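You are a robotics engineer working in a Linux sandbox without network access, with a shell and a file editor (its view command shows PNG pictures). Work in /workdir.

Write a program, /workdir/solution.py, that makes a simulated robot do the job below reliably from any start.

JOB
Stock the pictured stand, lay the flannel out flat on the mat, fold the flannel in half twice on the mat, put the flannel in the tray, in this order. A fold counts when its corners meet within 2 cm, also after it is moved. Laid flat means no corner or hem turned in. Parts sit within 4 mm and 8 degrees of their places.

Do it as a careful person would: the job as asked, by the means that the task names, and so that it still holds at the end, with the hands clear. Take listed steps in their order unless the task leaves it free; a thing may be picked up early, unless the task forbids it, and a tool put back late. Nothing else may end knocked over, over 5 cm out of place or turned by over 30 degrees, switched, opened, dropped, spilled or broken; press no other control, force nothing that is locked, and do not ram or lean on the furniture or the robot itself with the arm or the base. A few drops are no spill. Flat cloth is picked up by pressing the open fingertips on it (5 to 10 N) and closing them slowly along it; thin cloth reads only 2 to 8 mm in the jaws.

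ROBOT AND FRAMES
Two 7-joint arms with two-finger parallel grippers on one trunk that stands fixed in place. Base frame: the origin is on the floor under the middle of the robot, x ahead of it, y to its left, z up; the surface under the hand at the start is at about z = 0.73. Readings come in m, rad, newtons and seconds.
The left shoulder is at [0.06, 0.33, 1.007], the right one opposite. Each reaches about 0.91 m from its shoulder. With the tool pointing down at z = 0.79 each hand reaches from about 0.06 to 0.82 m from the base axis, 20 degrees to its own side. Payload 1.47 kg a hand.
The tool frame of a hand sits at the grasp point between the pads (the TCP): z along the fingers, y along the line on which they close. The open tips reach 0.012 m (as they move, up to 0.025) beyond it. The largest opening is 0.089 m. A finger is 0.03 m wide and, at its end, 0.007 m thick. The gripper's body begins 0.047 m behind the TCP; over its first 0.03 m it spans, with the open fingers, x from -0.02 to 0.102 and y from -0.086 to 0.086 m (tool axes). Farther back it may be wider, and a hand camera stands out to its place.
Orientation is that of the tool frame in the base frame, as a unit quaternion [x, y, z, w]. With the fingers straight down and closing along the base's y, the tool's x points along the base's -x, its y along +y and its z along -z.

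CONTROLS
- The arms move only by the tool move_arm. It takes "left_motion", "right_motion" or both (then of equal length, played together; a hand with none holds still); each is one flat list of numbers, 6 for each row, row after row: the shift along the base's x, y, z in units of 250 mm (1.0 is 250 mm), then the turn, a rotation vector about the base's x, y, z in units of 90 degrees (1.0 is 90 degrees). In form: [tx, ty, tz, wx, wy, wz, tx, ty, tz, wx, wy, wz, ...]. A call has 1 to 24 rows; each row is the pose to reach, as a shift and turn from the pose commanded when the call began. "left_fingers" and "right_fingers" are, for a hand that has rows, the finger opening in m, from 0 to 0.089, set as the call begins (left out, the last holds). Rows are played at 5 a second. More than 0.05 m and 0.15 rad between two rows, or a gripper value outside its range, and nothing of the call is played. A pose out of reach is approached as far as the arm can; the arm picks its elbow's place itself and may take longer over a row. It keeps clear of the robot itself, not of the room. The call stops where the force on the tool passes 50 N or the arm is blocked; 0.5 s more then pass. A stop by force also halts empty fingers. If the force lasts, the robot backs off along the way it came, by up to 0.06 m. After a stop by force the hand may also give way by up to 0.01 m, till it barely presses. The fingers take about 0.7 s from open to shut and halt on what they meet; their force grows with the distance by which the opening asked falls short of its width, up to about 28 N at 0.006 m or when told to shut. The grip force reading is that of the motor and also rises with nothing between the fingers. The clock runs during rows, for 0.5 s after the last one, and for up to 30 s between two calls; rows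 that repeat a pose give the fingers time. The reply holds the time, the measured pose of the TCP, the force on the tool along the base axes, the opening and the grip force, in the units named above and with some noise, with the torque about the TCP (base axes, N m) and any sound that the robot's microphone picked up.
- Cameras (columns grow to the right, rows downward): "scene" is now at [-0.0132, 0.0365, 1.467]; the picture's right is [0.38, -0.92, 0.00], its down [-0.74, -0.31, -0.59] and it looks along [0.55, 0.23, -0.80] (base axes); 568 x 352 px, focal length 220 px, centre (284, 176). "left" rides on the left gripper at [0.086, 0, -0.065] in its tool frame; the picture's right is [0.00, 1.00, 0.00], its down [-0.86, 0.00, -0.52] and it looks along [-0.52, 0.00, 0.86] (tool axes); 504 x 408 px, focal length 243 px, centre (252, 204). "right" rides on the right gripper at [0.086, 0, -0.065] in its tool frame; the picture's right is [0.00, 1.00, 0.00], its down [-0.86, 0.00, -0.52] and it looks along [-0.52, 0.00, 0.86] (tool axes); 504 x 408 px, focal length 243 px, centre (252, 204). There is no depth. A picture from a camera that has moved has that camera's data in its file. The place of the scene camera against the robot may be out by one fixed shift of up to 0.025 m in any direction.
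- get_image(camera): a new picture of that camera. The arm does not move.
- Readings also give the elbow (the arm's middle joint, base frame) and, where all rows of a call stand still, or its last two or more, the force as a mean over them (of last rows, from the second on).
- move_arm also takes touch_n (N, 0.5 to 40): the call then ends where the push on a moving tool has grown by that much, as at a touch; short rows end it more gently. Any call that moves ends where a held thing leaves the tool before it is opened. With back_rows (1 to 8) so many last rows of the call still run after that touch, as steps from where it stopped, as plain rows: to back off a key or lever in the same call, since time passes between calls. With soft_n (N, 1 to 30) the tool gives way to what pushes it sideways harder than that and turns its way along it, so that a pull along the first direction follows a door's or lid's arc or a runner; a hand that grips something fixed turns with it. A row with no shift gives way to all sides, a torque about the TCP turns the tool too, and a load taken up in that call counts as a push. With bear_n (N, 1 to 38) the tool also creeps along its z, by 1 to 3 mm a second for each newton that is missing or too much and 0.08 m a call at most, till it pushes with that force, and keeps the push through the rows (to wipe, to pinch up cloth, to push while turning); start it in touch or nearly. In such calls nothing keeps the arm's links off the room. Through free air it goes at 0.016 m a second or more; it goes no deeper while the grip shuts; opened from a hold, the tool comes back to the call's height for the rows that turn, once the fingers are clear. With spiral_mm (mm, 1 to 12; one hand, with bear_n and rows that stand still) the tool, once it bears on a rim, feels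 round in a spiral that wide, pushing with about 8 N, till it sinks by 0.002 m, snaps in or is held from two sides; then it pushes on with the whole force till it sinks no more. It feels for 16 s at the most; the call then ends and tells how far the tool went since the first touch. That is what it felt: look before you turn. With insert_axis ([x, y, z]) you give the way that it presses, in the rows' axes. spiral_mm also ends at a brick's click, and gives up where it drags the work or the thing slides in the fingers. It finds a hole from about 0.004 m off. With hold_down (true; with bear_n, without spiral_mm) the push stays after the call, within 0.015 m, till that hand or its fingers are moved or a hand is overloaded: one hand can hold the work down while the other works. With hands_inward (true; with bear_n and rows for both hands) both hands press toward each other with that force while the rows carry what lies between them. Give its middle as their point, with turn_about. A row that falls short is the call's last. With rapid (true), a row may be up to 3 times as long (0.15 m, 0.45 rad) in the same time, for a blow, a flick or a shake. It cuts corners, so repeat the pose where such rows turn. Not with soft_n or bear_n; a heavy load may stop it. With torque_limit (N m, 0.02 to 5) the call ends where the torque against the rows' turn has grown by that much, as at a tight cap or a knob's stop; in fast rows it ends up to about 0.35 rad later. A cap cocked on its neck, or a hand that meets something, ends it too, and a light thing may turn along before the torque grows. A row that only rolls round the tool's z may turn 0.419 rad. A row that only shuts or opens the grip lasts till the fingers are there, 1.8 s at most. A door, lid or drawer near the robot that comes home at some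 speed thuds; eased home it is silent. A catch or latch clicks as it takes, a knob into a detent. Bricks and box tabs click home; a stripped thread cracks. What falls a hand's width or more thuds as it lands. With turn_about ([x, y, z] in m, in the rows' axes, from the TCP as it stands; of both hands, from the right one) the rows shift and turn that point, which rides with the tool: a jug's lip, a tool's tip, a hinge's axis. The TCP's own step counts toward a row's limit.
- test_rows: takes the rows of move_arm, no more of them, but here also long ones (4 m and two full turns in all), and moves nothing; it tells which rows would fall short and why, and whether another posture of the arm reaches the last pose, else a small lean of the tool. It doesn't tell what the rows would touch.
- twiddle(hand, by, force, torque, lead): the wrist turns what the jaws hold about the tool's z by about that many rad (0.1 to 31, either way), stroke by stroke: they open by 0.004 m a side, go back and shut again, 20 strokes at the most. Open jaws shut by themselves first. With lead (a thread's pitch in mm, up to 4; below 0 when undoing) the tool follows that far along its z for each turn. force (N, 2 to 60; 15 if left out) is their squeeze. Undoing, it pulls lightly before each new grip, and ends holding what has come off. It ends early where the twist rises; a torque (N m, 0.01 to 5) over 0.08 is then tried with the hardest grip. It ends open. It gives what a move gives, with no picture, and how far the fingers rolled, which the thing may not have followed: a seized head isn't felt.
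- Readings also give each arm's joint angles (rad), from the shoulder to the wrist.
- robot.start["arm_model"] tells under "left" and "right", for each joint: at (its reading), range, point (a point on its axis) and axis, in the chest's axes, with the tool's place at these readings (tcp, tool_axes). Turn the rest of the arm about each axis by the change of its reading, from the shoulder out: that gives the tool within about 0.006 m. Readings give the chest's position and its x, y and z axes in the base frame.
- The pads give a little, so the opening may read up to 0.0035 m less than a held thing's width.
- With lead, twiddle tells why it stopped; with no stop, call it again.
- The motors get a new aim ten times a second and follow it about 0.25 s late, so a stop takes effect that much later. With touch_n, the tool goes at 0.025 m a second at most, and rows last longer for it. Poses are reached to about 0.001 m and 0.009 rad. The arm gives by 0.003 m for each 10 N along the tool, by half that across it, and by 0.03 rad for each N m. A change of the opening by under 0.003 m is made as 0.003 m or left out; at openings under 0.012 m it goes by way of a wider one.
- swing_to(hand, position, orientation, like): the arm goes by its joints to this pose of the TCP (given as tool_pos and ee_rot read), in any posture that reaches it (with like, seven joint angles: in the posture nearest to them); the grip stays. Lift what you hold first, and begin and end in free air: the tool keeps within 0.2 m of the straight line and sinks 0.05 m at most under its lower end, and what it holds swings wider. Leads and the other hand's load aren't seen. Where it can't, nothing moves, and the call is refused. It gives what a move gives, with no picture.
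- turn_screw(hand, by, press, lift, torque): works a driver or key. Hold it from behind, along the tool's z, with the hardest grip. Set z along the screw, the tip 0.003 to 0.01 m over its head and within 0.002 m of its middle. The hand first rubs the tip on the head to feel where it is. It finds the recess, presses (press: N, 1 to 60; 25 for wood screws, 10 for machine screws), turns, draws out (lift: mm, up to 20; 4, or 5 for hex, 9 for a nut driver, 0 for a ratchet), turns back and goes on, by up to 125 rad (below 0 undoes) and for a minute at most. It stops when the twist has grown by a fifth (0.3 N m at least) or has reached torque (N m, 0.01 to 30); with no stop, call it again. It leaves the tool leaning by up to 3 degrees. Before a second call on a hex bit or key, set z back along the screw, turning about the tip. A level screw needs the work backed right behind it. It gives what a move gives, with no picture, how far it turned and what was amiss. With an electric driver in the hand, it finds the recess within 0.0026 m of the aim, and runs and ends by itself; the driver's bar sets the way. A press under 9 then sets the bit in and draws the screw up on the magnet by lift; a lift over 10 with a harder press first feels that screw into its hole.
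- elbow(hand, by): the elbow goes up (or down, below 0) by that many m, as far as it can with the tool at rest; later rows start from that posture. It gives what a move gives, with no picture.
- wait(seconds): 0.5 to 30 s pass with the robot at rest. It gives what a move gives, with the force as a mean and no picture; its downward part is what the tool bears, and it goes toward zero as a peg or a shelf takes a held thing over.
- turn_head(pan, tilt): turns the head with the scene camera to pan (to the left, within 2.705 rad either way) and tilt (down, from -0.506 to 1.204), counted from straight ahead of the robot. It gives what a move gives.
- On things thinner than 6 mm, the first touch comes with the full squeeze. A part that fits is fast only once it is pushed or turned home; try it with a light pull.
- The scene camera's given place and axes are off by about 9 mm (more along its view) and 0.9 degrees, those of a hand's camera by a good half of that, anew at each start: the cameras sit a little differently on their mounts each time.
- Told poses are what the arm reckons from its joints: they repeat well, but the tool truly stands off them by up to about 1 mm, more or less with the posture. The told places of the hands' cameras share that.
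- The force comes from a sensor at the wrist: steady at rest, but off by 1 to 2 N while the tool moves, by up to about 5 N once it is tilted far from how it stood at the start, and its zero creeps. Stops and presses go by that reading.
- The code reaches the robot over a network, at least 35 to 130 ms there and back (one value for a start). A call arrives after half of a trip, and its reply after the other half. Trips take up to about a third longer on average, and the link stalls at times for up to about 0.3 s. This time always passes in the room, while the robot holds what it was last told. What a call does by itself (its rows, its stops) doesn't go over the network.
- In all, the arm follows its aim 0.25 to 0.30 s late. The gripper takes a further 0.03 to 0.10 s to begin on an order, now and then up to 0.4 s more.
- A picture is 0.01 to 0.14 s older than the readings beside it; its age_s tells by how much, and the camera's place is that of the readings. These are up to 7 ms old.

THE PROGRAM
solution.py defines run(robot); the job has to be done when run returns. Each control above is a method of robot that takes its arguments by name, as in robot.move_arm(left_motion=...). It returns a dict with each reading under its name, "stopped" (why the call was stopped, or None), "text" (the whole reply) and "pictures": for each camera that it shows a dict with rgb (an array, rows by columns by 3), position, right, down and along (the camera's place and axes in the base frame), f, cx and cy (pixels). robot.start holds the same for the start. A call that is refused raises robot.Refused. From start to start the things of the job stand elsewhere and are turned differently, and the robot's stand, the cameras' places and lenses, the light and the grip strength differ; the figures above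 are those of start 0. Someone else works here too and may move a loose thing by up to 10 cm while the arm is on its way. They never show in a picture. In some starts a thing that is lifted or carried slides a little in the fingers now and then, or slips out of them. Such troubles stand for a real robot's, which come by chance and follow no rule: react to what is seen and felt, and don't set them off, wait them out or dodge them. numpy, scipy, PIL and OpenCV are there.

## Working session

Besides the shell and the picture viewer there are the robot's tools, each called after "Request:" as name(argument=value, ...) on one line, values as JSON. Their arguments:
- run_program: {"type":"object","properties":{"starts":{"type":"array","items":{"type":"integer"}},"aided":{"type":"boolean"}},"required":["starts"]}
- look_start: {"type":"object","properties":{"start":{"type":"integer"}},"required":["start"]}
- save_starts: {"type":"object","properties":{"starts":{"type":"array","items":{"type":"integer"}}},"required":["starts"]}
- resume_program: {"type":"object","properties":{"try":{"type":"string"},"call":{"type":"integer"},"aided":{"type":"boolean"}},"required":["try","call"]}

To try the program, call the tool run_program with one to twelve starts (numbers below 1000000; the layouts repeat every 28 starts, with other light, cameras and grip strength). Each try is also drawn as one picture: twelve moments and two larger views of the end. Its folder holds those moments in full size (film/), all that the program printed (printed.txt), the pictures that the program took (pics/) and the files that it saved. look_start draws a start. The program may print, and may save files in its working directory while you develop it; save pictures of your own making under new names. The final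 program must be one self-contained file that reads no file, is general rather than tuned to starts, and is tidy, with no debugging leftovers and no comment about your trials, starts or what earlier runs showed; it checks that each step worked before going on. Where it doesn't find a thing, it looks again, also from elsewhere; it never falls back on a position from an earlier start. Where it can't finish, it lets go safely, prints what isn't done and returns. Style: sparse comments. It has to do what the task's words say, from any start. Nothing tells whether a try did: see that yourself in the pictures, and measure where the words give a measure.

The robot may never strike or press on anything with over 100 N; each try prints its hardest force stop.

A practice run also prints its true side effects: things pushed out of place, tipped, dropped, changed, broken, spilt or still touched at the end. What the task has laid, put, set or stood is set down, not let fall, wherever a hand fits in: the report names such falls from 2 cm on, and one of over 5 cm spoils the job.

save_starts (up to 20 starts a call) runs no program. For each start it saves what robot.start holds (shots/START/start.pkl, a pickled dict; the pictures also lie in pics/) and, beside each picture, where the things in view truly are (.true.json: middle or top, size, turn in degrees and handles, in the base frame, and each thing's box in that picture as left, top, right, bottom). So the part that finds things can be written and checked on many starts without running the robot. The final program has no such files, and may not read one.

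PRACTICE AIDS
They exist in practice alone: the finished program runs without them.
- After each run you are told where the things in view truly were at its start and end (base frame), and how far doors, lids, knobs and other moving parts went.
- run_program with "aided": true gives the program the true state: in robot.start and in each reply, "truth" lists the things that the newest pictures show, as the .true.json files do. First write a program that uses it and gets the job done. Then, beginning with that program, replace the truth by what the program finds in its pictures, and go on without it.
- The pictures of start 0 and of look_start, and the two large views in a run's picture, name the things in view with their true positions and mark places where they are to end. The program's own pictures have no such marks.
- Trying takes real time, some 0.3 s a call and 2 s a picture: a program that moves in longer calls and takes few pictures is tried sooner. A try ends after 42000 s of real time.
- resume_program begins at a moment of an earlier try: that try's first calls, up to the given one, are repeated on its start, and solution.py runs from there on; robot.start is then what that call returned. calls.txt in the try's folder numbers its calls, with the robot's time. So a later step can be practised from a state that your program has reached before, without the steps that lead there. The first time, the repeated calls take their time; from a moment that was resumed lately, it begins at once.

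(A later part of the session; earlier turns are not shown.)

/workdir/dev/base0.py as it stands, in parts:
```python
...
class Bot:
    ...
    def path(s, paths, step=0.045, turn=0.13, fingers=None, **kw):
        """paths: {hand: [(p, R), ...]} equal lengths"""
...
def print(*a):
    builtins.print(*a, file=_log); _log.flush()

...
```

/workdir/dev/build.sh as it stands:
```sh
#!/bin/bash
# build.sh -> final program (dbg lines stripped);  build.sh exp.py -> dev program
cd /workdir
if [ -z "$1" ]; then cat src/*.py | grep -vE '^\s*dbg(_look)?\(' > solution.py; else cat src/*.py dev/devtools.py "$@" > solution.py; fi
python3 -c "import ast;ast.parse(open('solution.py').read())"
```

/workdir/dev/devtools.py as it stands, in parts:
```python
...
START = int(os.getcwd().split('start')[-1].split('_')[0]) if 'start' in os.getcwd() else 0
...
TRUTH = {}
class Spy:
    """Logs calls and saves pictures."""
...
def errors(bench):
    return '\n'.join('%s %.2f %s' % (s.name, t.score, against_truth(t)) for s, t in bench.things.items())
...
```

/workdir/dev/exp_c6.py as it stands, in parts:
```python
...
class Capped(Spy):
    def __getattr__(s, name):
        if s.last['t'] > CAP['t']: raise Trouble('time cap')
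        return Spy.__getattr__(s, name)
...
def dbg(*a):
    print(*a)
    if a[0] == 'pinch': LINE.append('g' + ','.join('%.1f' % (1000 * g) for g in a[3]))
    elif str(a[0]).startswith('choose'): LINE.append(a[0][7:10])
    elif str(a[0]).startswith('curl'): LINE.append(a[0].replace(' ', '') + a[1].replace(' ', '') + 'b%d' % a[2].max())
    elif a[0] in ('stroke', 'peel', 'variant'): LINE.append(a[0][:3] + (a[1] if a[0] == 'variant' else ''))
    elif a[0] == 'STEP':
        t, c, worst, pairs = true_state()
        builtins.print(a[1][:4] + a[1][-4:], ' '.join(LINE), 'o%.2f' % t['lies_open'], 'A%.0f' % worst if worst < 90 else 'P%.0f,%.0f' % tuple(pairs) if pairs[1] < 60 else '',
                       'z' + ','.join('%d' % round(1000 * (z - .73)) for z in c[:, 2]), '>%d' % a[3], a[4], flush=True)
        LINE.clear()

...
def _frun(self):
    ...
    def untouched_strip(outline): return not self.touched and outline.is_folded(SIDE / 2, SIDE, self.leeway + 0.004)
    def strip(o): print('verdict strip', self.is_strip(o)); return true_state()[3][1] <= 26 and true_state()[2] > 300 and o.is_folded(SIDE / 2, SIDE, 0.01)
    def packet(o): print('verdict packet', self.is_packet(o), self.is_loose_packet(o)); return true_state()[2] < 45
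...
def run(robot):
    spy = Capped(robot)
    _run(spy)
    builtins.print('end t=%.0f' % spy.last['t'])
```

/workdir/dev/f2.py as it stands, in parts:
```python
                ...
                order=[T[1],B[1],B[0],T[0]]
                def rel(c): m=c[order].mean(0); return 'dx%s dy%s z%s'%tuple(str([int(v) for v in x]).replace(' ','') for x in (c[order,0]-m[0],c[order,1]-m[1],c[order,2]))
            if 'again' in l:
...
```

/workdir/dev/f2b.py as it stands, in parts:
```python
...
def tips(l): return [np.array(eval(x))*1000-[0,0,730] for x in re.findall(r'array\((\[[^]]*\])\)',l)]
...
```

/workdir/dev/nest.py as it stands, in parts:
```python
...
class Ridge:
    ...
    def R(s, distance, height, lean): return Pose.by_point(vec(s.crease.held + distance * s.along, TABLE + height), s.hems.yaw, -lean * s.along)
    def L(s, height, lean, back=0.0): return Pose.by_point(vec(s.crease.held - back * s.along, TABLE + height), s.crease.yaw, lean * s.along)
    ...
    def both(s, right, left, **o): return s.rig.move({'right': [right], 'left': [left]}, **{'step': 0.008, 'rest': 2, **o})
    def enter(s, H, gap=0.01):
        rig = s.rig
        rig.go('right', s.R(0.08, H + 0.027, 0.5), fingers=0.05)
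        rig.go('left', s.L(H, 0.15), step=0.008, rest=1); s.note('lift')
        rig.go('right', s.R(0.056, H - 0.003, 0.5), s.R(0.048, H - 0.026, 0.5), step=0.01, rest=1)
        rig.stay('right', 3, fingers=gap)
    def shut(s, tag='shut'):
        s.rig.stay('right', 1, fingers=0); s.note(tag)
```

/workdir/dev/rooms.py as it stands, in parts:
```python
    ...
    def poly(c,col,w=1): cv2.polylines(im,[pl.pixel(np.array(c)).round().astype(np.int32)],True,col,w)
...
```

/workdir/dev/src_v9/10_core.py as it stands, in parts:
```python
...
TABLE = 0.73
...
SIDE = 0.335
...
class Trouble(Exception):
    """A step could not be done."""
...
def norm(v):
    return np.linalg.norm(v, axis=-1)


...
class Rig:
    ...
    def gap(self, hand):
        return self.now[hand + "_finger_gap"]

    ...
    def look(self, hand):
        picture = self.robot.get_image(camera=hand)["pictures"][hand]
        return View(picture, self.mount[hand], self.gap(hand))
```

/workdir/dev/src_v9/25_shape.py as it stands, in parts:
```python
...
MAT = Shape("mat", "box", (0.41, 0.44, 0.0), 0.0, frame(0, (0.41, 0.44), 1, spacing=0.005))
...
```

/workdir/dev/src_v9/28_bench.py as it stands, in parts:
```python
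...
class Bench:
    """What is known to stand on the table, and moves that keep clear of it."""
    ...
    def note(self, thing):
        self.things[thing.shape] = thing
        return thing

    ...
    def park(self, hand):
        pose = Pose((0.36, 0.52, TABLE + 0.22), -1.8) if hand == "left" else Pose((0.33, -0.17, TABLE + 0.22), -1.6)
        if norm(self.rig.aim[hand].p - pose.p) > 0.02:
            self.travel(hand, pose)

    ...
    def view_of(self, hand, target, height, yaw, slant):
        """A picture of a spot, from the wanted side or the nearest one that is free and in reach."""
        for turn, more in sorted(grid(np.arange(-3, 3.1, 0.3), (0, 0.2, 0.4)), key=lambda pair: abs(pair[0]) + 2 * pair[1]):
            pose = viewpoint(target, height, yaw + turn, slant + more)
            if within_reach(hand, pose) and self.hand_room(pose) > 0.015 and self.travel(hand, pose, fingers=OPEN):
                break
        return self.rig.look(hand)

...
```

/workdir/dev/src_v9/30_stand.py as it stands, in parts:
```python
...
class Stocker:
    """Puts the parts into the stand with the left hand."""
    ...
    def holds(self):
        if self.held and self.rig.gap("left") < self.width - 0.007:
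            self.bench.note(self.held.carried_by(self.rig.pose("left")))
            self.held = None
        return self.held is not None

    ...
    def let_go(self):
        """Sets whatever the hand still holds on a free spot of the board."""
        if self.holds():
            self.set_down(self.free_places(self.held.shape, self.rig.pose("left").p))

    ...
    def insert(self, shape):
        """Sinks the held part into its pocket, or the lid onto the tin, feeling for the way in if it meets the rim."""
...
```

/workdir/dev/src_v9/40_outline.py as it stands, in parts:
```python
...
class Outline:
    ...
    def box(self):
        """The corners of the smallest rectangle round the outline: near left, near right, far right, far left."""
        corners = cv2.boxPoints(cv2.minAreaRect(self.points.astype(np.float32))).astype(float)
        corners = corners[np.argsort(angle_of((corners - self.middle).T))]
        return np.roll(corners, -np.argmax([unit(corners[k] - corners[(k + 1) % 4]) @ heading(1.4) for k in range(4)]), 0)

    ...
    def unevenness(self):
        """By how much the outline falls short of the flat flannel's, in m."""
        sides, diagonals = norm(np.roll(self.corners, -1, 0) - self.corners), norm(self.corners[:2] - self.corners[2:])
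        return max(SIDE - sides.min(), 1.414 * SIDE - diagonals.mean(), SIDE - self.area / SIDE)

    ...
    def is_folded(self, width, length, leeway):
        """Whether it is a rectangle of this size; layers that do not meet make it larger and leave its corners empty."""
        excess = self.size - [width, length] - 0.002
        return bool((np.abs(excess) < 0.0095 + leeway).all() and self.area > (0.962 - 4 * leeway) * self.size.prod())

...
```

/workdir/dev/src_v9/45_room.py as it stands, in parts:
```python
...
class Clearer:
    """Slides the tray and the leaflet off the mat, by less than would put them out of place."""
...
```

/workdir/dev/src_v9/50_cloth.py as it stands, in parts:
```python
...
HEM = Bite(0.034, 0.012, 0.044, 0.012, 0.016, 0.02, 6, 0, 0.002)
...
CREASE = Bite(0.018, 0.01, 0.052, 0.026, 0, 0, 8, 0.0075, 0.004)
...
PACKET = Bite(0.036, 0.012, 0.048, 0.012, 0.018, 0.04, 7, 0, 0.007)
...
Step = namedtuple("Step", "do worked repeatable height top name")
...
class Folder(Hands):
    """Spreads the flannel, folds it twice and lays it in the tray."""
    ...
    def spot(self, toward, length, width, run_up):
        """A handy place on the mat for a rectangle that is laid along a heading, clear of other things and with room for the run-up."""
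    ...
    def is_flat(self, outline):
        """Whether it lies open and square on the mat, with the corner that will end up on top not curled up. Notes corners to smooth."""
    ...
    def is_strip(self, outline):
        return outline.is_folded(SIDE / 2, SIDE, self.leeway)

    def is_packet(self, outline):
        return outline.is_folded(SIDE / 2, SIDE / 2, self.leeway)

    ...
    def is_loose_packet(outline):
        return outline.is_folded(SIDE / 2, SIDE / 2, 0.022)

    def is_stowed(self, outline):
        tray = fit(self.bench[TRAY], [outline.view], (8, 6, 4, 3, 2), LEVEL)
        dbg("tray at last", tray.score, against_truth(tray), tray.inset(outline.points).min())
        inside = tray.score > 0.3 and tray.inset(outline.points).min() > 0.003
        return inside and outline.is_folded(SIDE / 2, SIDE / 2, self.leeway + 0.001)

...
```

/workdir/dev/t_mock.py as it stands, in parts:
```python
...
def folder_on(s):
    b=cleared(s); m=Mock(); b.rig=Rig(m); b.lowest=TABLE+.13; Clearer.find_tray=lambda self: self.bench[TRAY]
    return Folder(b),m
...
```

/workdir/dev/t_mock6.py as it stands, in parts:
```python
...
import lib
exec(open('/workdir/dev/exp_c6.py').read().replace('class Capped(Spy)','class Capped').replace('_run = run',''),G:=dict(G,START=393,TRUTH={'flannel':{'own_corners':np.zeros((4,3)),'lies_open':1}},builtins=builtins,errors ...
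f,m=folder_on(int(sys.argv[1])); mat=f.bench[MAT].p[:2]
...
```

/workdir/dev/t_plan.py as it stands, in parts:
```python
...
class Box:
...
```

View /workdir/view/a.png

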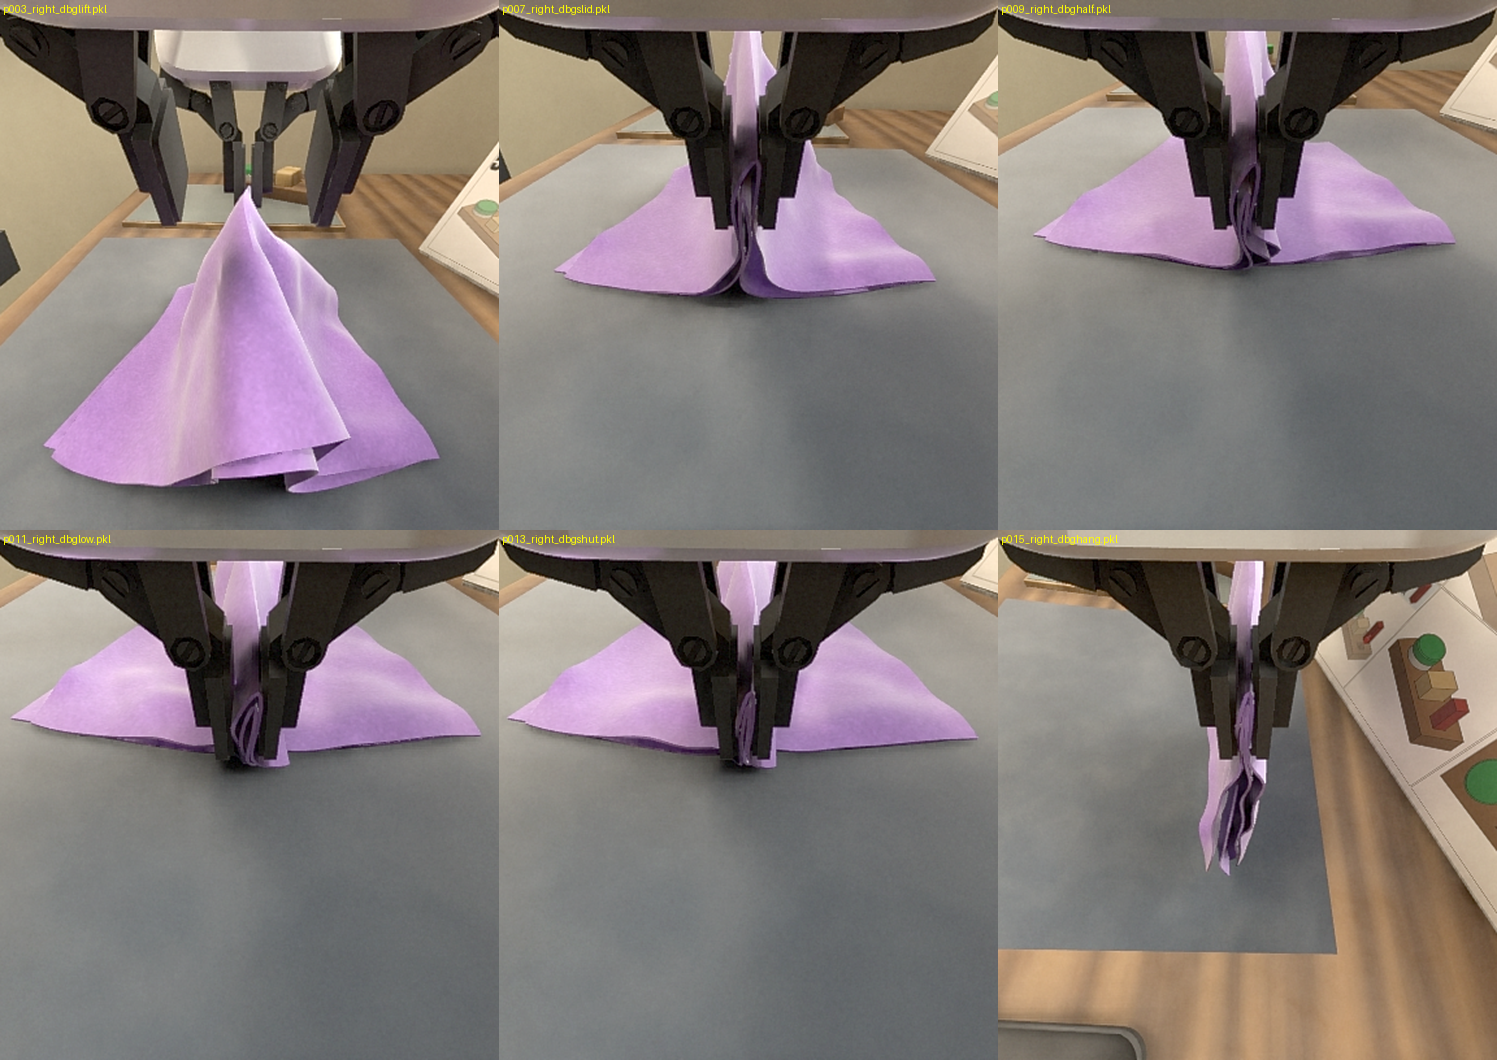

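```bash
cd /workdir && cat > dev/exp_c7.py <<'EOF'

_run = run
CAP = {'t': 800}
class Capped(Spy):
    def __getattr__(s, name):
        if s.last['t'] > CAP['t']: raise Trouble('time cap')
        return Spy.__getattr__(s, name)
_survey = Bench.survey
def _told(bench):
    _survey(bench)
    print(errors(bench), '\nwall', bench.wall - bench[MAT].p[1], bench.rig.mount)
Bench.survey = _told
Stocker.run = Stocker.steady_stand

def true_state():
    t = TRUTH.get('flannel'); c = np.array(t['own_corners'])
    worst = 1000 * max(norm(a - b) for a in c for b in c)
    pairs = sorted(1000 * norm(c[i] - c[j]) for i in range(4) for j in range(i))[:2]
    return t, c, worst, pairs
LINE, BASE = [], {}
def dbg(*a):
    print(*a)
    if a[0] == 'pinch': LINE.append('g' + ','.join('%.1f' % (1000 * g) for g in a[3]))
    elif str(a[0]).startswith('choose'): LINE.append(a[0][7:10])
    elif str(a[0]).startswith('curl'): LINE.append(a[0].replace(' ', '') + a[1].replace(' ', '') + 'b%d' % a[2].max())
    elif a[0] == 'STEP':
        t, c, worst, pairs = true_state()
        builtins.print(a[1], ' '.join(LINE), 'o%.2f' % t['lies_open'], 'A%.0f' % worst if worst < 90 else 'P%.0f,%.0f' % tuple(pairs) if pairs[1] < 60 else '',
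                       'z' + ','.join('%d' % round(1000 * (z - .73)) for z in c[:, 2]), '>%d' % a[3], a[4], flush=True)
        LINE.clear()

VARIANTS = {'Q1': (0.058, 0.024, 0.016, 0.26, 0.011, 0), 'Q2': (0.075, 0.033, 0.02, 0.3, 0.013, 0), 'Q3': (0.09, 0.042, 0.024, 0.35, 0.016, 0), 'Q4': (0.058, 0.02, 0.014, 0.26, 0.011, -0.25)}
def _layers(self, crease, hems):
    name = sorted(VARIANTS)[(START // 28 + START % 28) % len(VARIANTS)]
    H, z, push, lean, short, pitch = VARIANTS[name]
    r = Ridge(self, crease, hems, BASE); r.enter(H)
    r.both(r.R(r.span - short, z, lean), r.L(H, pitch / 2)); r.note('slid')
    r.both(r.R(r.span - short, z - push, lean), r.L(H - push, pitch), step=0.005); r.note('low')
    r.shut(); LINE.append(name + ' ' + r.said[1] + ' ' + r.said[3])
    self.holding['right'] = hems
    return self.holds() and 0.0032 < self.rig.gap('right') < 0.009
Folder.take_layers = _layers
LAYERS = LAYERS._replace(depth=0.026)
_look = dbg_look
def dbg_look(folder, tag, hands=None):
    _look(folder, tag, hands)
    if tag in ('high', 'down') and 'order' in BASE and true_state()[2] < 90:
        e = np.round((true_state()[1][BASE['order']] - folder.tips('right')) * 1000).astype(int)
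        LINE.append('hang%s' % (-e[:, 2]).tolist() if tag == 'high' else 'dx%s dy%s' % (e[:, 0].tolist(), e[:, 1].tolist()))
def extra_views(self, o):
    self.bench.park('left')
    for v in ((0.13, -4.4, 0.9), (0.16, -3.6, 0.3)): self.bench.view_of('right', o.box[2], *v)
    self.bench.park('right')
def _frun(self):
    def untouched_sheet(outline): return not self.touched and outline.unevenness() < 0.016
    def untouched_strip(outline): return not self.touched and outline.is_folded(SIDE / 2, SIDE, self.leeway + 0.004)
    def flat(o):
        self.smoothed = True
        c = true_state()[1]; BASE['order'] = [int(np.argmax(c @ w)) for w in ([1, -1, 0], [1, 1, 0], [-1, 1, 0], [-1, -1, 0])]
        return self.is_flat(o)
    def strip(o):
        print('verdict strip', self.is_strip(o)); BASE['c'] = true_state()[1]
        return true_state()[3][1] <= 26 and true_state()[2] > 300 and o.is_folded(SIDE / 2, SIDE, 0.01)
    def packet(o):
        LINE.append('v%d%d' % (self.is_packet(o), self.is_loose_packet(o))); extra_views(self, o); return true_state()[2] < 45
    def stowed(o):
        LINE.append('v%d' % self.is_stowed(o)); extra_views(self, o); return True
    steps = [Step(self.spread, flat, None, 0.42, HEM.top, "flat"),
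             Step(self.first_fold, strip, untouched_sheet, 0.35, CREASE.top, "fold1"),
             Step(self.second_fold, packet, untouched_strip, 0.28, PACKET.top, "fold2"),
             Step(self.stow, stowed, lambda o: true_state()[2] < 45, 0.3, PACKET.top, "stow")]
    self.bench.lowest = TABLE + 0.13
    Clearer(self.bench).run()
    done, stalls, outline = 0, 0, self.look()
    for count in range(99):
        was, step, self.touched, self.leeway = done, steps[done], False, 0.0003 * max(0, min(count, 12) - 8)
        finished = step.do(outline)
        self.let_go()
        outline = self.look(step.height, step.top)
        if finished and step.worked(outline): done, stalls = done + 1, 0
        elif done and stalls < 2 and step.repeatable(outline): stalls += 1
        else: done = 0
        dbg("STEP", step.name, "->", done, "t=%.0f" % self.rig.now["t"])
        if done == len(steps) or was >= 2 and done == 0: return
Folder.run = _frun
def run(robot):
    spy = Capped(robot)
    _run(spy)
    builtins.print('end t=%.0f' % spy.last['t'])
EOF
cat dev/t_mock6.py; cat src/40_outline.py; cat src/28_bench.py
```

```text
import sys; sys.path.insert(0,'/workdir/dev')
from t_mock import *
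G=Folder.spot.__globals__
import lib
exec(open('/workdir/dev/exp_c6.py').read().replace('class Capped(Spy)','class Capped').replace('_run = run',''),G:=dict(G,START=393,TRUTH={'flannel':{'own_corners':np.zeros((4,3)),'lies_open':1}},builtins=builtins,errors=None))
f,m=folder_on(int(sys.argv[1])); mat=f.bench[MAT].p[:2]
def go(name,poly,fn=None):
    m.poly=poly; f.place=poly.mean(0); o=f.look(); t=m.t; c=time.time()
    r=fn(f,o) if fn else getattr(f,name)(o); f.let_go(); builtins.print(name,r,'%.0f s, %.1f cpu'%(m.t-t,time.time()-c),f.rolled,f.peeled)
B=Box(mat,0,.335,.335).box
cut=np.array([B[0],B[1],B[2]-[.017,0],B[2]+[0,.017],B[3]])
go('is_flat',cut); go('spread',cut); go('is_flat',B)
go('second',Box(mat,0,.335,.17).box,G['_second'])
for k in range(4): go('even_out',Box(mat-[.05,.05],0,.17,.17).box)
m.log=[]; go('spread',Box(mat-[.05,.05],0,.17,.17).box); builtins.print([(l[0][0],l[1].tolist()) for l in m.log][4:])

# ---------------------------------------------------------------- seeing the flannel

Tip = namedtuple("Tip", "p index angle ways")


def purple(view):
    """Above 0 where a pixel has the flannel's colour."""
    _, red, green = view.tones.transpose(2, 0, 1)
    return np.minimum(red - green - 0.4, 3 * np.minimum(-green - 0.1, red + 0.03))


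def crossing(first, second):
    """Where the lines through two runs of points cross."""
    normals = [np.linalg.svd(points - points.mean(0))[2][1] for points in (first, second)]
    return np.linalg.lstsq(normals, [normal @ points.mean(0) for normal, points in zip(normals, (first, second))], rcond=None)[0]


class Outline:
    """The flannel's outline on the table as one picture shows it, counter-clockwise."""
    STEP = 0.002

    def __init__(self, view, middle, size, height):
        self.view, self.plan = view, Plan(middle, size, 0.0012, TABLE + height)
        image, seen = self.plan.draw(view, purple(view))
        labels, count = ndimage.label(ndimage.binary_opening((image > 0) & seen, iterations=1))
        sizes = np.bincount(labels.ravel(), minlength=2)[1:]
        self.mask = ndimage.binary_fill_holes(labels == np.argmax(sizes) + 1)
        self.area, self.tips = self.mask.sum() * self.plan.cell ** 2, []
        self.found = self.whole = self.area > 0.0008
        if self.found:
            self.trace(cv2.distanceTransform(np.pad(seen[1:-1, 1:-1], 1).astype(np.uint8), cv2.DIST_L2, 3) * self.plan.cell)

    def trace(self, margin):
        pixels = max(cv2.findContours(self.mask.astype(np.uint8), cv2.RETR_EXTERNAL, cv2.CHAIN_APPROX_NONE)[0], key=len)[:, 0]
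        points = ndimage.gaussian_filter1d(self.plan.place(pixels), 1.0, axis=0, mode="wrap")
        points = points if cv2.contourArea(points.astype(np.float32), True) > 0 else points[::-1]
        run = vec(0, np.cumsum(norm(np.roll(points, -1, 0) - points)))
        self.points = np.column_stack([np.interp(np.arange(0, run[-1], self.STEP), run, vec(column, column[0])) for column in points.T])
        self.inside = self.plan.places[self.mask][::7]
        self.middle = self.inside.mean(0)
        open_view = sample(margin, self.plan.pixel(self.points)[None])[0] > 0.005
        self.whole, self.seen = open_view.all(), open_view
        ahead, behind = (np.roll(self.points, -k, 0) - self.points for k in (14, -14))
        angles = (angle_of(behind.T) - angle_of(ahead.T)) % (2 * PI)
        sharpest = (angles == ndimage.minimum_filter1d(angles, 15, mode="wrap")) & ndimage.minimum_filter1d(open_view, 15, mode="wrap")
        self.tips = [self.tip_at(index, angles[index]) for index in np.flatnonzero(sharpest & (angles < 2.5))]

    def tip_at(self, index, angle):
        legs = {side: self.points[(index + side * np.arange(3, 18)) % len(self.points)] for side in (1, -1)}
        p, sharp = self.points[index], crossing(*legs.values())
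        p = sharp if norm(sharp - p) < 0.005 else p
        return Tip(p, index, angle, {side: unit(leg[6:].mean(0) - p) for side, leg in legs.items()})

    def covers(self, place):
        return sample(self.mask.astype(np.uint8), self.plan.pixel(place)[None, None])[0, 0] > 0

    @cached_property
    def box(self):
        """The corners of the smallest rectangle round the outline: near left, near right, far right, far left."""
        corners = cv2.boxPoints(cv2.minAreaRect(self.points.astype(np.float32))).astype(float)
        corners = corners[np.argsort(angle_of((corners - self.middle).T))]
        return np.roll(corners, -np.argmax([unit(corners[k] - corners[(k + 1) % 4]) @ heading(1.4) for k in range(4)]), 0)

    @cached_property
    def corners(self):
        return np.array([self.tip_at(np.argmin(norm(self.points - corner)), PI / 2).p for corner in self.box])

    @property
    def size(self):
        """The width and the length of that rectangle, as the robot faces it."""
        return norm(self.box[1:3] - self.box[:2])

    def unevenness(self):
        """By how much the outline falls short of the flat flannel's, in m."""
        sides, diagonals = norm(np.roll(self.corners, -1, 0) - self.corners), norm(self.corners[:2] - self.corners[2:])
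        return max(SIDE - sides.min(), 1.414 * SIDE - diagonals.mean(), SIDE - self.area / SIDE)

    def beside(self, side, shares):
        """The points of the outline at these shares of the way along a side: 0 near, 1 right, 2 far, 3 left."""
        start, end = self.box[side % 4], self.box[(side + 1) % 4]
        return self.points[[np.argmin(norm(self.points - start - share * (end - start))) for share in shares]]

    @cached_property
    def frame(self):
        """Where the lines of the four sides cross."""
        sides = [self.beside(side, np.linspace(0.1, 0.9, 25)) for side in range(4)]
        return np.array([crossing(sides[k - 1], sides[k]) for k in range(4)])

    def shear(self):
        """By how much the right side is ahead of the left one, either way."""
        return np.ptp(norm(self.frame[:2] - self.frame[2:])) / 1.414

    def bluntness(self):
        """How much is missing of each corner."""
        return np.array([((corner - self.points) @ unit(corner - self.middle)).min() for corner in self.frame])

    def midline(self, side):
        """The points of a side and of the opposite one that lie halfway between the other two."""
        shares = np.linspace(0.08, 0.24, 9)
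        inner = np.array([(self.beside(side + 1, run) + self.beside(side + 3, 1 - run)).mean(0) / 2 for run in (shares, 1 - shares)])
        way = unit(inner[1] - inner[0])
        return np.array([inner[0] + way * ((self.beside(side + k, (0.45, 0.5, 0.55)).mean(0) - inner[0]) @ way) for k in (0, 2)])

    def crease_ends(self):
        """The ends of the near side, left and right; stray corners further back do not shift them."""
        near, shares = self.beside(0, np.linspace(0.1, 0.9, 25)), np.linspace(0.1, 0.35, 12)
        along = np.linalg.svd(near - near.mean(0))[2][0]
        return np.array([near.mean(0) + along * ((side.mean(0) - near.mean(0)) @ along) for side in (self.beside(3, 1 - shares), self.beside(1, shares))])

    def curl(self, corner, view):
        """About how high a corner stands: by that much it seems to stick out in a low view from over the cloth."""
        low = Outline(view, corner, 0.34, self.plan.z - TABLE)
        points = low.points[low.seen] if low.found else np.zeros((0, 2))
        beyond = np.array([-cv2.pointPolygonTest(self.points.astype(np.float32), tuple(point), True) for point in points])
        tip, hems = beyond[norm(points - corner) < 0.035], beyond[np.abs(norm(points - corner) - 0.09) < 0.03]
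        return tip.max() - np.median(hems) if len(tip) and len(hems) else 0.0

    def is_folded(self, width, length, leeway):
        """Whether it is a rectangle of this size; layers that do not meet make it larger and leave its corners empty."""
        excess = self.size - [width, length] - 0.002
        return bool((np.abs(excess) < 0.0095 + leeway).all() and self.area > (0.962 - 4 * leeway) * self.size.prod())

    def open_side(self):
        """The ends of the side at which a strip or a packet unfolds; none if it is neither."""
        return self.box[1:3] if self.is_folded(SIDE / 2, SIDE, 0.035) else self.box[2:] if self.is_folded(SIDE / 2, SIDE / 2, 0.025) else []

    def outermost(self, place, way):
        """The point of the outline near a place that sticks out most along a way."""
        offsets = self.points - place
        return self.points[np.argmax(offsets @ way - 8 * norm(offsets) ** 2)]

    def unmoved(self, views):
        """Whether new pictures show each side of the outline where it was."""
        ahead = np.roll(self.points, -4, 0) - np.roll(self.points, 4, 0)
        inward = 0.008 * left_of(ahead.T).T / norm(ahead)[:, None]
        seen, agrees = np.zeros((2, len(ahead)), bool)
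        for view in views:
            inner, outer = (view.project(np.insert(self.points + side * inward, 2, self.plan.z, 1)) for side in (1, -1))
            shown = view.shows(inner) & view.shows(outer)
            seen |= shown
            agrees |= shown & (sample(purple(view), inner[None])[0] > 0) & (sample(purple(view), outer[None])[0] < 0)
        sides = [seen & (inward @ unit(a - b) > 0.006) for a, b in zip(self.box, np.roll(self.box, 1, 0))]
        dbg("unmoved", [(side.sum(), agrees[side].sum()) for side in sides])
        return all(agrees[side].mean() > 0.4 for side in sides if side.sum() > 20)

    def tip_near(self, place, into):
        """The nearest tip from which the cloth lies the way into; None if there is none."""
        tips = [tip for tip in self.tips if norm(tip.p - place) < 0.03 and tip.angle < 2.2 and unit(tip.ways[1] + tip.ways[-1]) @ unit(into) > 0.6]
        return min(tips, key=lambda tip: norm(tip.p - place)).p if tips else None

    def hems(self):
        """Pairs of tips that may be the two ends of a hem, the likeliest first, each with a cost."""
        found, count, spread = [], len(self.points), rises(self.area / SIDE ** 2, 0.35, 0.7)
        for a, b in itertools.permutations(self.tips, 2):
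            length = norm(b.p - a.p)
            if (b.index - a.index) % count < 0.55 * count and 0.1 < length < SIDE + 0.02:
                outside = np.mean((self.inside - a.p) @ left_of(unit(b.p - a.p)) < -0.004)
                blunt = sum(2 * rises(tip.angle, 1.7, 2.5) + 0.8 * abs(tip.angle - 0.6 - spread) for tip in (a, b))
                found.append((blunt + 14 * outside + abs(SIDE - length) * (4 + 14 * spread) + 25 * max(0, 0.16 - length), a, b))
        return sorted(found, key=lambda hem: hem[0])

# ---------------------------------------------------------------- the work bench

class Bench:
    """What is known to stand on the table, and moves that keep clear of it."""

    def __init__(self, rig):
        self.rig, self.things, self.bumps = rig, {}, 0
        self.wall, self.lowest = np.inf, TABLE

    def __getitem__(self, shape):
        return self.things[shape]

    def note(self, thing):
        self.things[thing.shape] = thing
        return thing

    def room(self, points, skip=(), floor=TABLE + 0.001):
        """How far points keep from all things but those skipped, beyond the berth that each needs."""
        rooms = [thing.distance(points).min() - shape.berth for shape, thing in self.things.items() if shape not in skip and shape is not MAT]
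        sill = 0.055 * (points[:, 2] > TABLE + 0.3)
        return min(rooms + [points[:, 2].min() - floor, self.wall - (points[:, 1] + sill).max()])

    def hand_room(self, pose, gap=OPEN, shut_to=None, **options):
        return self.room(pose.point(hand_points(round(gap, 3), round(gap if shut_to is None else shut_to, 3))), **options)

    def support(self, place):
        return BOARD_TOP if self[BOARD].inset(place)[0] > 0 else TRAY_FLOOR if self[TRAY].inset(place)[0] > 0 else TABLE

    def route(self, hand, goal, load=None):
        """The lowest clear way up, over and down to a goal; load is a held thing in the tool's frame."""
        start, gap, skip = self.rig.aim[hand], self.rig.gap(hand), [load.shape] if load else []
        points = np.vstack([hand_points(round(gap, 2), 0)] + ([load.hull()] if load else []))
        middle, other = start.toward(goal, 0.5), self.rig.aim[other_hand(hand)]
        inner = Pose(vec(0.38, np.clip(middle.p[1], -0.1, 0.55), 0), middle.yaw)
        aside = [Pose(pose.p + 0.14 * unit((pose.p - other.p) * [1, 1, 0]), pose.yaw) for pose in (start, goal)]
        berth = min(0.04, apart(start, other), apart(goal, other)) - 0.008
        for via in ([], [inner], aside):
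            for z in np.arange(max(TABLE + 0.04, self.lowest), TABLE + 0.3, 0.01):
                way = [pose.at_height(max(z, pose.p[2])) for pose in [start] + via + [goal]]
                steps = [a.toward(b, share) for a, b in zip(way, way[1:]) for share in np.linspace(0, 1, 9)]
                if all(self.room(pose.point(points), skip) > (0.006 if load else 0.015) for pose in steps):
                    if all(apart(pose, other) > berth for pose in steps):
                        return way + [goal]
                    break
        return [start.at_height(max(start.p[2], TABLE + 0.2)), goal.at_height(max(goal.p[2], TABLE + 0.2)), goal]

    def travel(self, hand, goal, load=None, fingers=None):
        """Takes a hand to a goal; where the arm's posture is in the way, it swings into a new one up in the air."""
        rig, route = self.rig, self.route(hand, goal, load)
        if not rig.can_play({hand: route}):
            here = rig.aim[hand]
            above = [pose.at_height(max(pose.p[2], TABLE + 0.18)) for pose in (here, goal)]
            inner = Pose(vec(0.4, np.clip(goal.p[1], -0.1, 0.55), TABLE + 0.2), goal.yaw)
            rig.go(hand, above[0])
            if not rig.swing(hand, inner) or not rig.can_play({hand: self.route(hand, goal, load)}):
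                return False
            route = self.route(hand, goal, load)
        arrived = rig.go(hand, *route, step=0.03 if load else 0.045, fingers=fingers, rest=2)
        if not arrived and rig.bumped():
            self.back_off(hand)
        return arrived

    def back_off(self, hand):
        """Frees an arm that has met something: toward the open middle of the table and upright."""
        self.bumps += 1
        here = self.rig.pose(hand)
        away = vec(0.05 * unit(vec(0.42, 0.25) - here.p[:2]), 0.01)
        self.rig.go(hand, Pose(here.p + away, here.yaw, here.lean / 2), step=0.01, rest=2)
        if self.bumps > 4:
            raise Trouble("an arm keeps meeting something")

    def park(self, hand):
        pose = Pose((0.36, 0.52, TABLE + 0.22), -1.8) if hand == "left" else Pose((0.33, -0.17, TABLE + 0.22), -1.6)
        if norm(self.rig.aim[hand].p - pose.p) > 0.02:
            self.travel(hand, pose)

    def unwind(self, hand):
        """Brings an arm whose shoulder has wound up back into its plain posture."""
        if abs(self.rig.now[hand + "_joint angles"][2]) > 1.1:
            pose = Pose((0.43, 0.38 if hand == "left" else -0.17, TABLE + 0.24), -1.7)
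            dbg("unwind", hand, self.rig.now[hand + "_joint angles"])
            if self.travel(hand, pose):
                self.rig.swing(hand, pose)
            dbg("unwound", hand, self.rig.now[hand + "_joint angles"])

    def view_of(self, hand, target, height, yaw, slant):
        """A picture of a spot, from the wanted side or the nearest one that is free and in reach."""
        for turn, more in sorted(grid(np.arange(-3, 3.1, 0.3), (0, 0.2, 0.4)), key=lambda pair: abs(pair[0]) + 2 * pair[1]):
            pose = viewpoint(target, height, yaw + turn, slant + more)
            if within_reach(hand, pose) and self.hand_room(pose) > 0.015 and self.travel(hand, pose, fingers=OPEN):
                break
        return self.rig.look(hand)

    def find(self, search, views, hand, place, sure=0.35):
        """Notes what a search of the pictures finds; while that is doubtful, the hand looks again from other sides."""
        for attempt in range(4):
            thing = search(views)
            if thing.score > sure:
                return self.note(thing)
            views = views + [self.view_of(hand, place + 0.07 * heading(2 * attempt + k), 0.4, -0.5 - attempt - k, 0.2) for k in (0, 1.5)]
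        raise Trouble(f"the {thing.shape.name} was not found")

    def survey(self):
        """Looks round with both hands, calibrates their cameras and finds everything."""
        rig, pictures = self.rig, {hand: [] for hand in HANDS}
        tours = {"left": [((0.56, 0.56), -0.3, 0.25), ((0.36, 0.58), -0.3, 0.1), ((0.46, 0.6), -1.6, 0.15),
                          ((0.39, 0.58), -3.0, 0.2), ((0.46, 0.6), -4.4, 0.3)],
                 "right": [((0.58, 0.14), 0.15, 0.5), ((0.42, -0.04), -0.3, 0.2), ((0.42, -0.1), -1.6, 0.1),
                           ((0.36, -0.05), -3.0, 0.2), ((0.44, 0.16), -4.4, 0.45)]}
        rig.move({hand: [rig.aim[hand].at_height(max(rig.aim[hand].p[2], TABLE + 0.28))] for hand in HANDS}, fingers=OPEN)
        for stops in zip(*tours.values()):
            rig.move({hand: [viewpoint(target, 0.37, yaw, slant)] for hand, (target, yaw, slant) in zip(tours, stops)}, rest=2)
            for hand in HANDS:
                pictures[hand].append(rig.look(hand).picture)
        rig.move({"left": [Pose((0.4, 0.56, 1.0), -3.0)], "right": [Pose((0.3, -0.22, 1.0), -3.0)]})
        views = {}
        for hand, middle in (("left", (0.45, 0.5)), ("right", (0.45, 0.0))):
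            rig.mount[hand] = calibrate(pictures[hand], middle)
            views[hand] = [View(picture, rig.mount[hand]) for picture in pictures[hand]]
        both = views["left"] + views["right"]
        self.find(find_leaflet, both, "left", vec(0.55, 0.2), 0.2)
        self.find(find_mat, both, "left", vec(0.47, 0.2))
        for shape, hand, place, yaws in ((BOARD, "left", vec(0.45, 0.55), np.arange(-0.5, 0.5, 0.03)),
                                         (TRAY, "right", vec(0.45, -0.08), np.arange(0, PI / 2, 0.04))):
            self.find(lambda seen: find_level(shape, seen, place, yaws), views[hand], hand, place)
        self.wall = find_wall(views["left"], self[BOARD])
        self.note(find_stand(views["left"], self[BOARD].p + [0.04, 0, 0], 0.66))
        for shape in PARTS:
            self.note(find_part(shape, views["left"], self[BOARD].p, 0.62))
```

```bash
cd /workdir && cat > dev/t_mock7.py <<'EOF'
import sys; sys.path.insert(0,'/workdir/dev')
from t_mock import *
G=Folder.spot.__globals__
G.update(START=392+int(sys.argv[2]),TRUTH={'flannel':{'own_corners':np.zeros((4,3)),'lies_open':1,'top_z':0}},builtins=builtins,errors=None)
exec(open('/workdir/dev/nest.py').read()+open('/workdir/dev/'+sys.argv[3]).read().replace('class Capped(Spy)','class Capped').replace('_run = run',''),G)
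G['BASE'].update(order=[0,1,2,3],c=np.zeros((4,3)))
f,m=folder_on(int(sys.argv[1])); mat=f.bench[MAT].p[:2]
def go(name,poly,fn=None):
    m.poly=poly; f.place=poly.mean(0); o=f.look(); t=m.t; c=time.time()
    r=fn(f,o) if fn else getattr(f,name)(o); f.let_go(); builtins.print(name,r,'%.0f s, %.1f cpu'%(m.t-t,time.time()-c),G['LINE']); G['LINE'].clear()
m.log=[]
go('second_fold',Box(mat,0,.335,.17).box)
go('extra',Box(mat-[.05,.05],0,.17,.17).box,G['extra_views'])
go('stow',Box(mat-[.05,.05],0,.17,.17).box)
EOF
dev/build.sh dev/nest.py dev/exp_c7.py; for k in 0 1 2 3; do python3 dev/t_mock7.py 5 $k exp_c7.py 2>&1 | grep -E '^(second|extra|stow|Trace|.*Error)' | cut -c1-250; done
```

```text
second_fold True 47 s, 0.6 cpu ['g4.2', 'Q3 slid in0/0 dy0/0 g10.0 shut in0/0 dy0/0 g4.2', 'hang[912, 912, 912, 912]', 'dx[-332, -332, -332, -332] dy[-91, -91, -91, -91]']
extra None 18 s, 0.1 cpu []
stow True 37 s, 0.5 cpu ['g4.2,4.2', 'hang[920, 920, 920, 920]', 'dx[-318, -318, -318, -318] dy[222, 222, 222, 222]']
second_fold True 46 s, 0.5 cpu ['g4.2', 'Q4 slid in0/0 dy0/0 g10.0 shut in0/0 dy0/0 g4.2', 'hang[912, 912, 912, 912]', 'dx[-332, -332, -332, -332] dy[-91, -91, -91, -91]']
extra None 18 s, 0.1 cpu []
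stow True 37 s, 0.4 cpu ['g4.2,4.2', 'hang[920, 920, 920, 920]', 'dx[-318, -318, -318, -318] dy[222, 222, 222, 222]']
second_fold True 46 s, 0.6 cpu ['g4.2', 'Q1 slid in0/0 dy0/0 g10.0 shut in0/0 dy0/0 g4.2', 'hang[912, 912, 912, 912]', 'dx[-332, -332, -332, -332] dy[-91, -91, -91, -91]']
extra None 18 s, 0.1 cpu []
stow True 37 s, 0.4 cpu ['g4.2,4.2', 'hang[920, 920, 920, 920]', 'dx[-318, -318, -318, -318] dy[222, 222, 222, 222]']
second_fold True 47 s, 0.6 cpu ['g4.2', 'Q2 slid in0/0 dy0/0 g10.0 shut in0/0 dy0/0 g4.2', 'hang[912, 912, 912, 912]', 'dx[-332, -332, -332, -332] dy[-91, -91, -91, -91]']
extra None 18 s, 0.1 cpu []
stow True 37 s, 0.5 cpu ['g4.2,4.2', 'hang[920, 920, 920, 920]', 'dx[-318, -318, -318, -318] dy[222, 222, 222, 222]']
```

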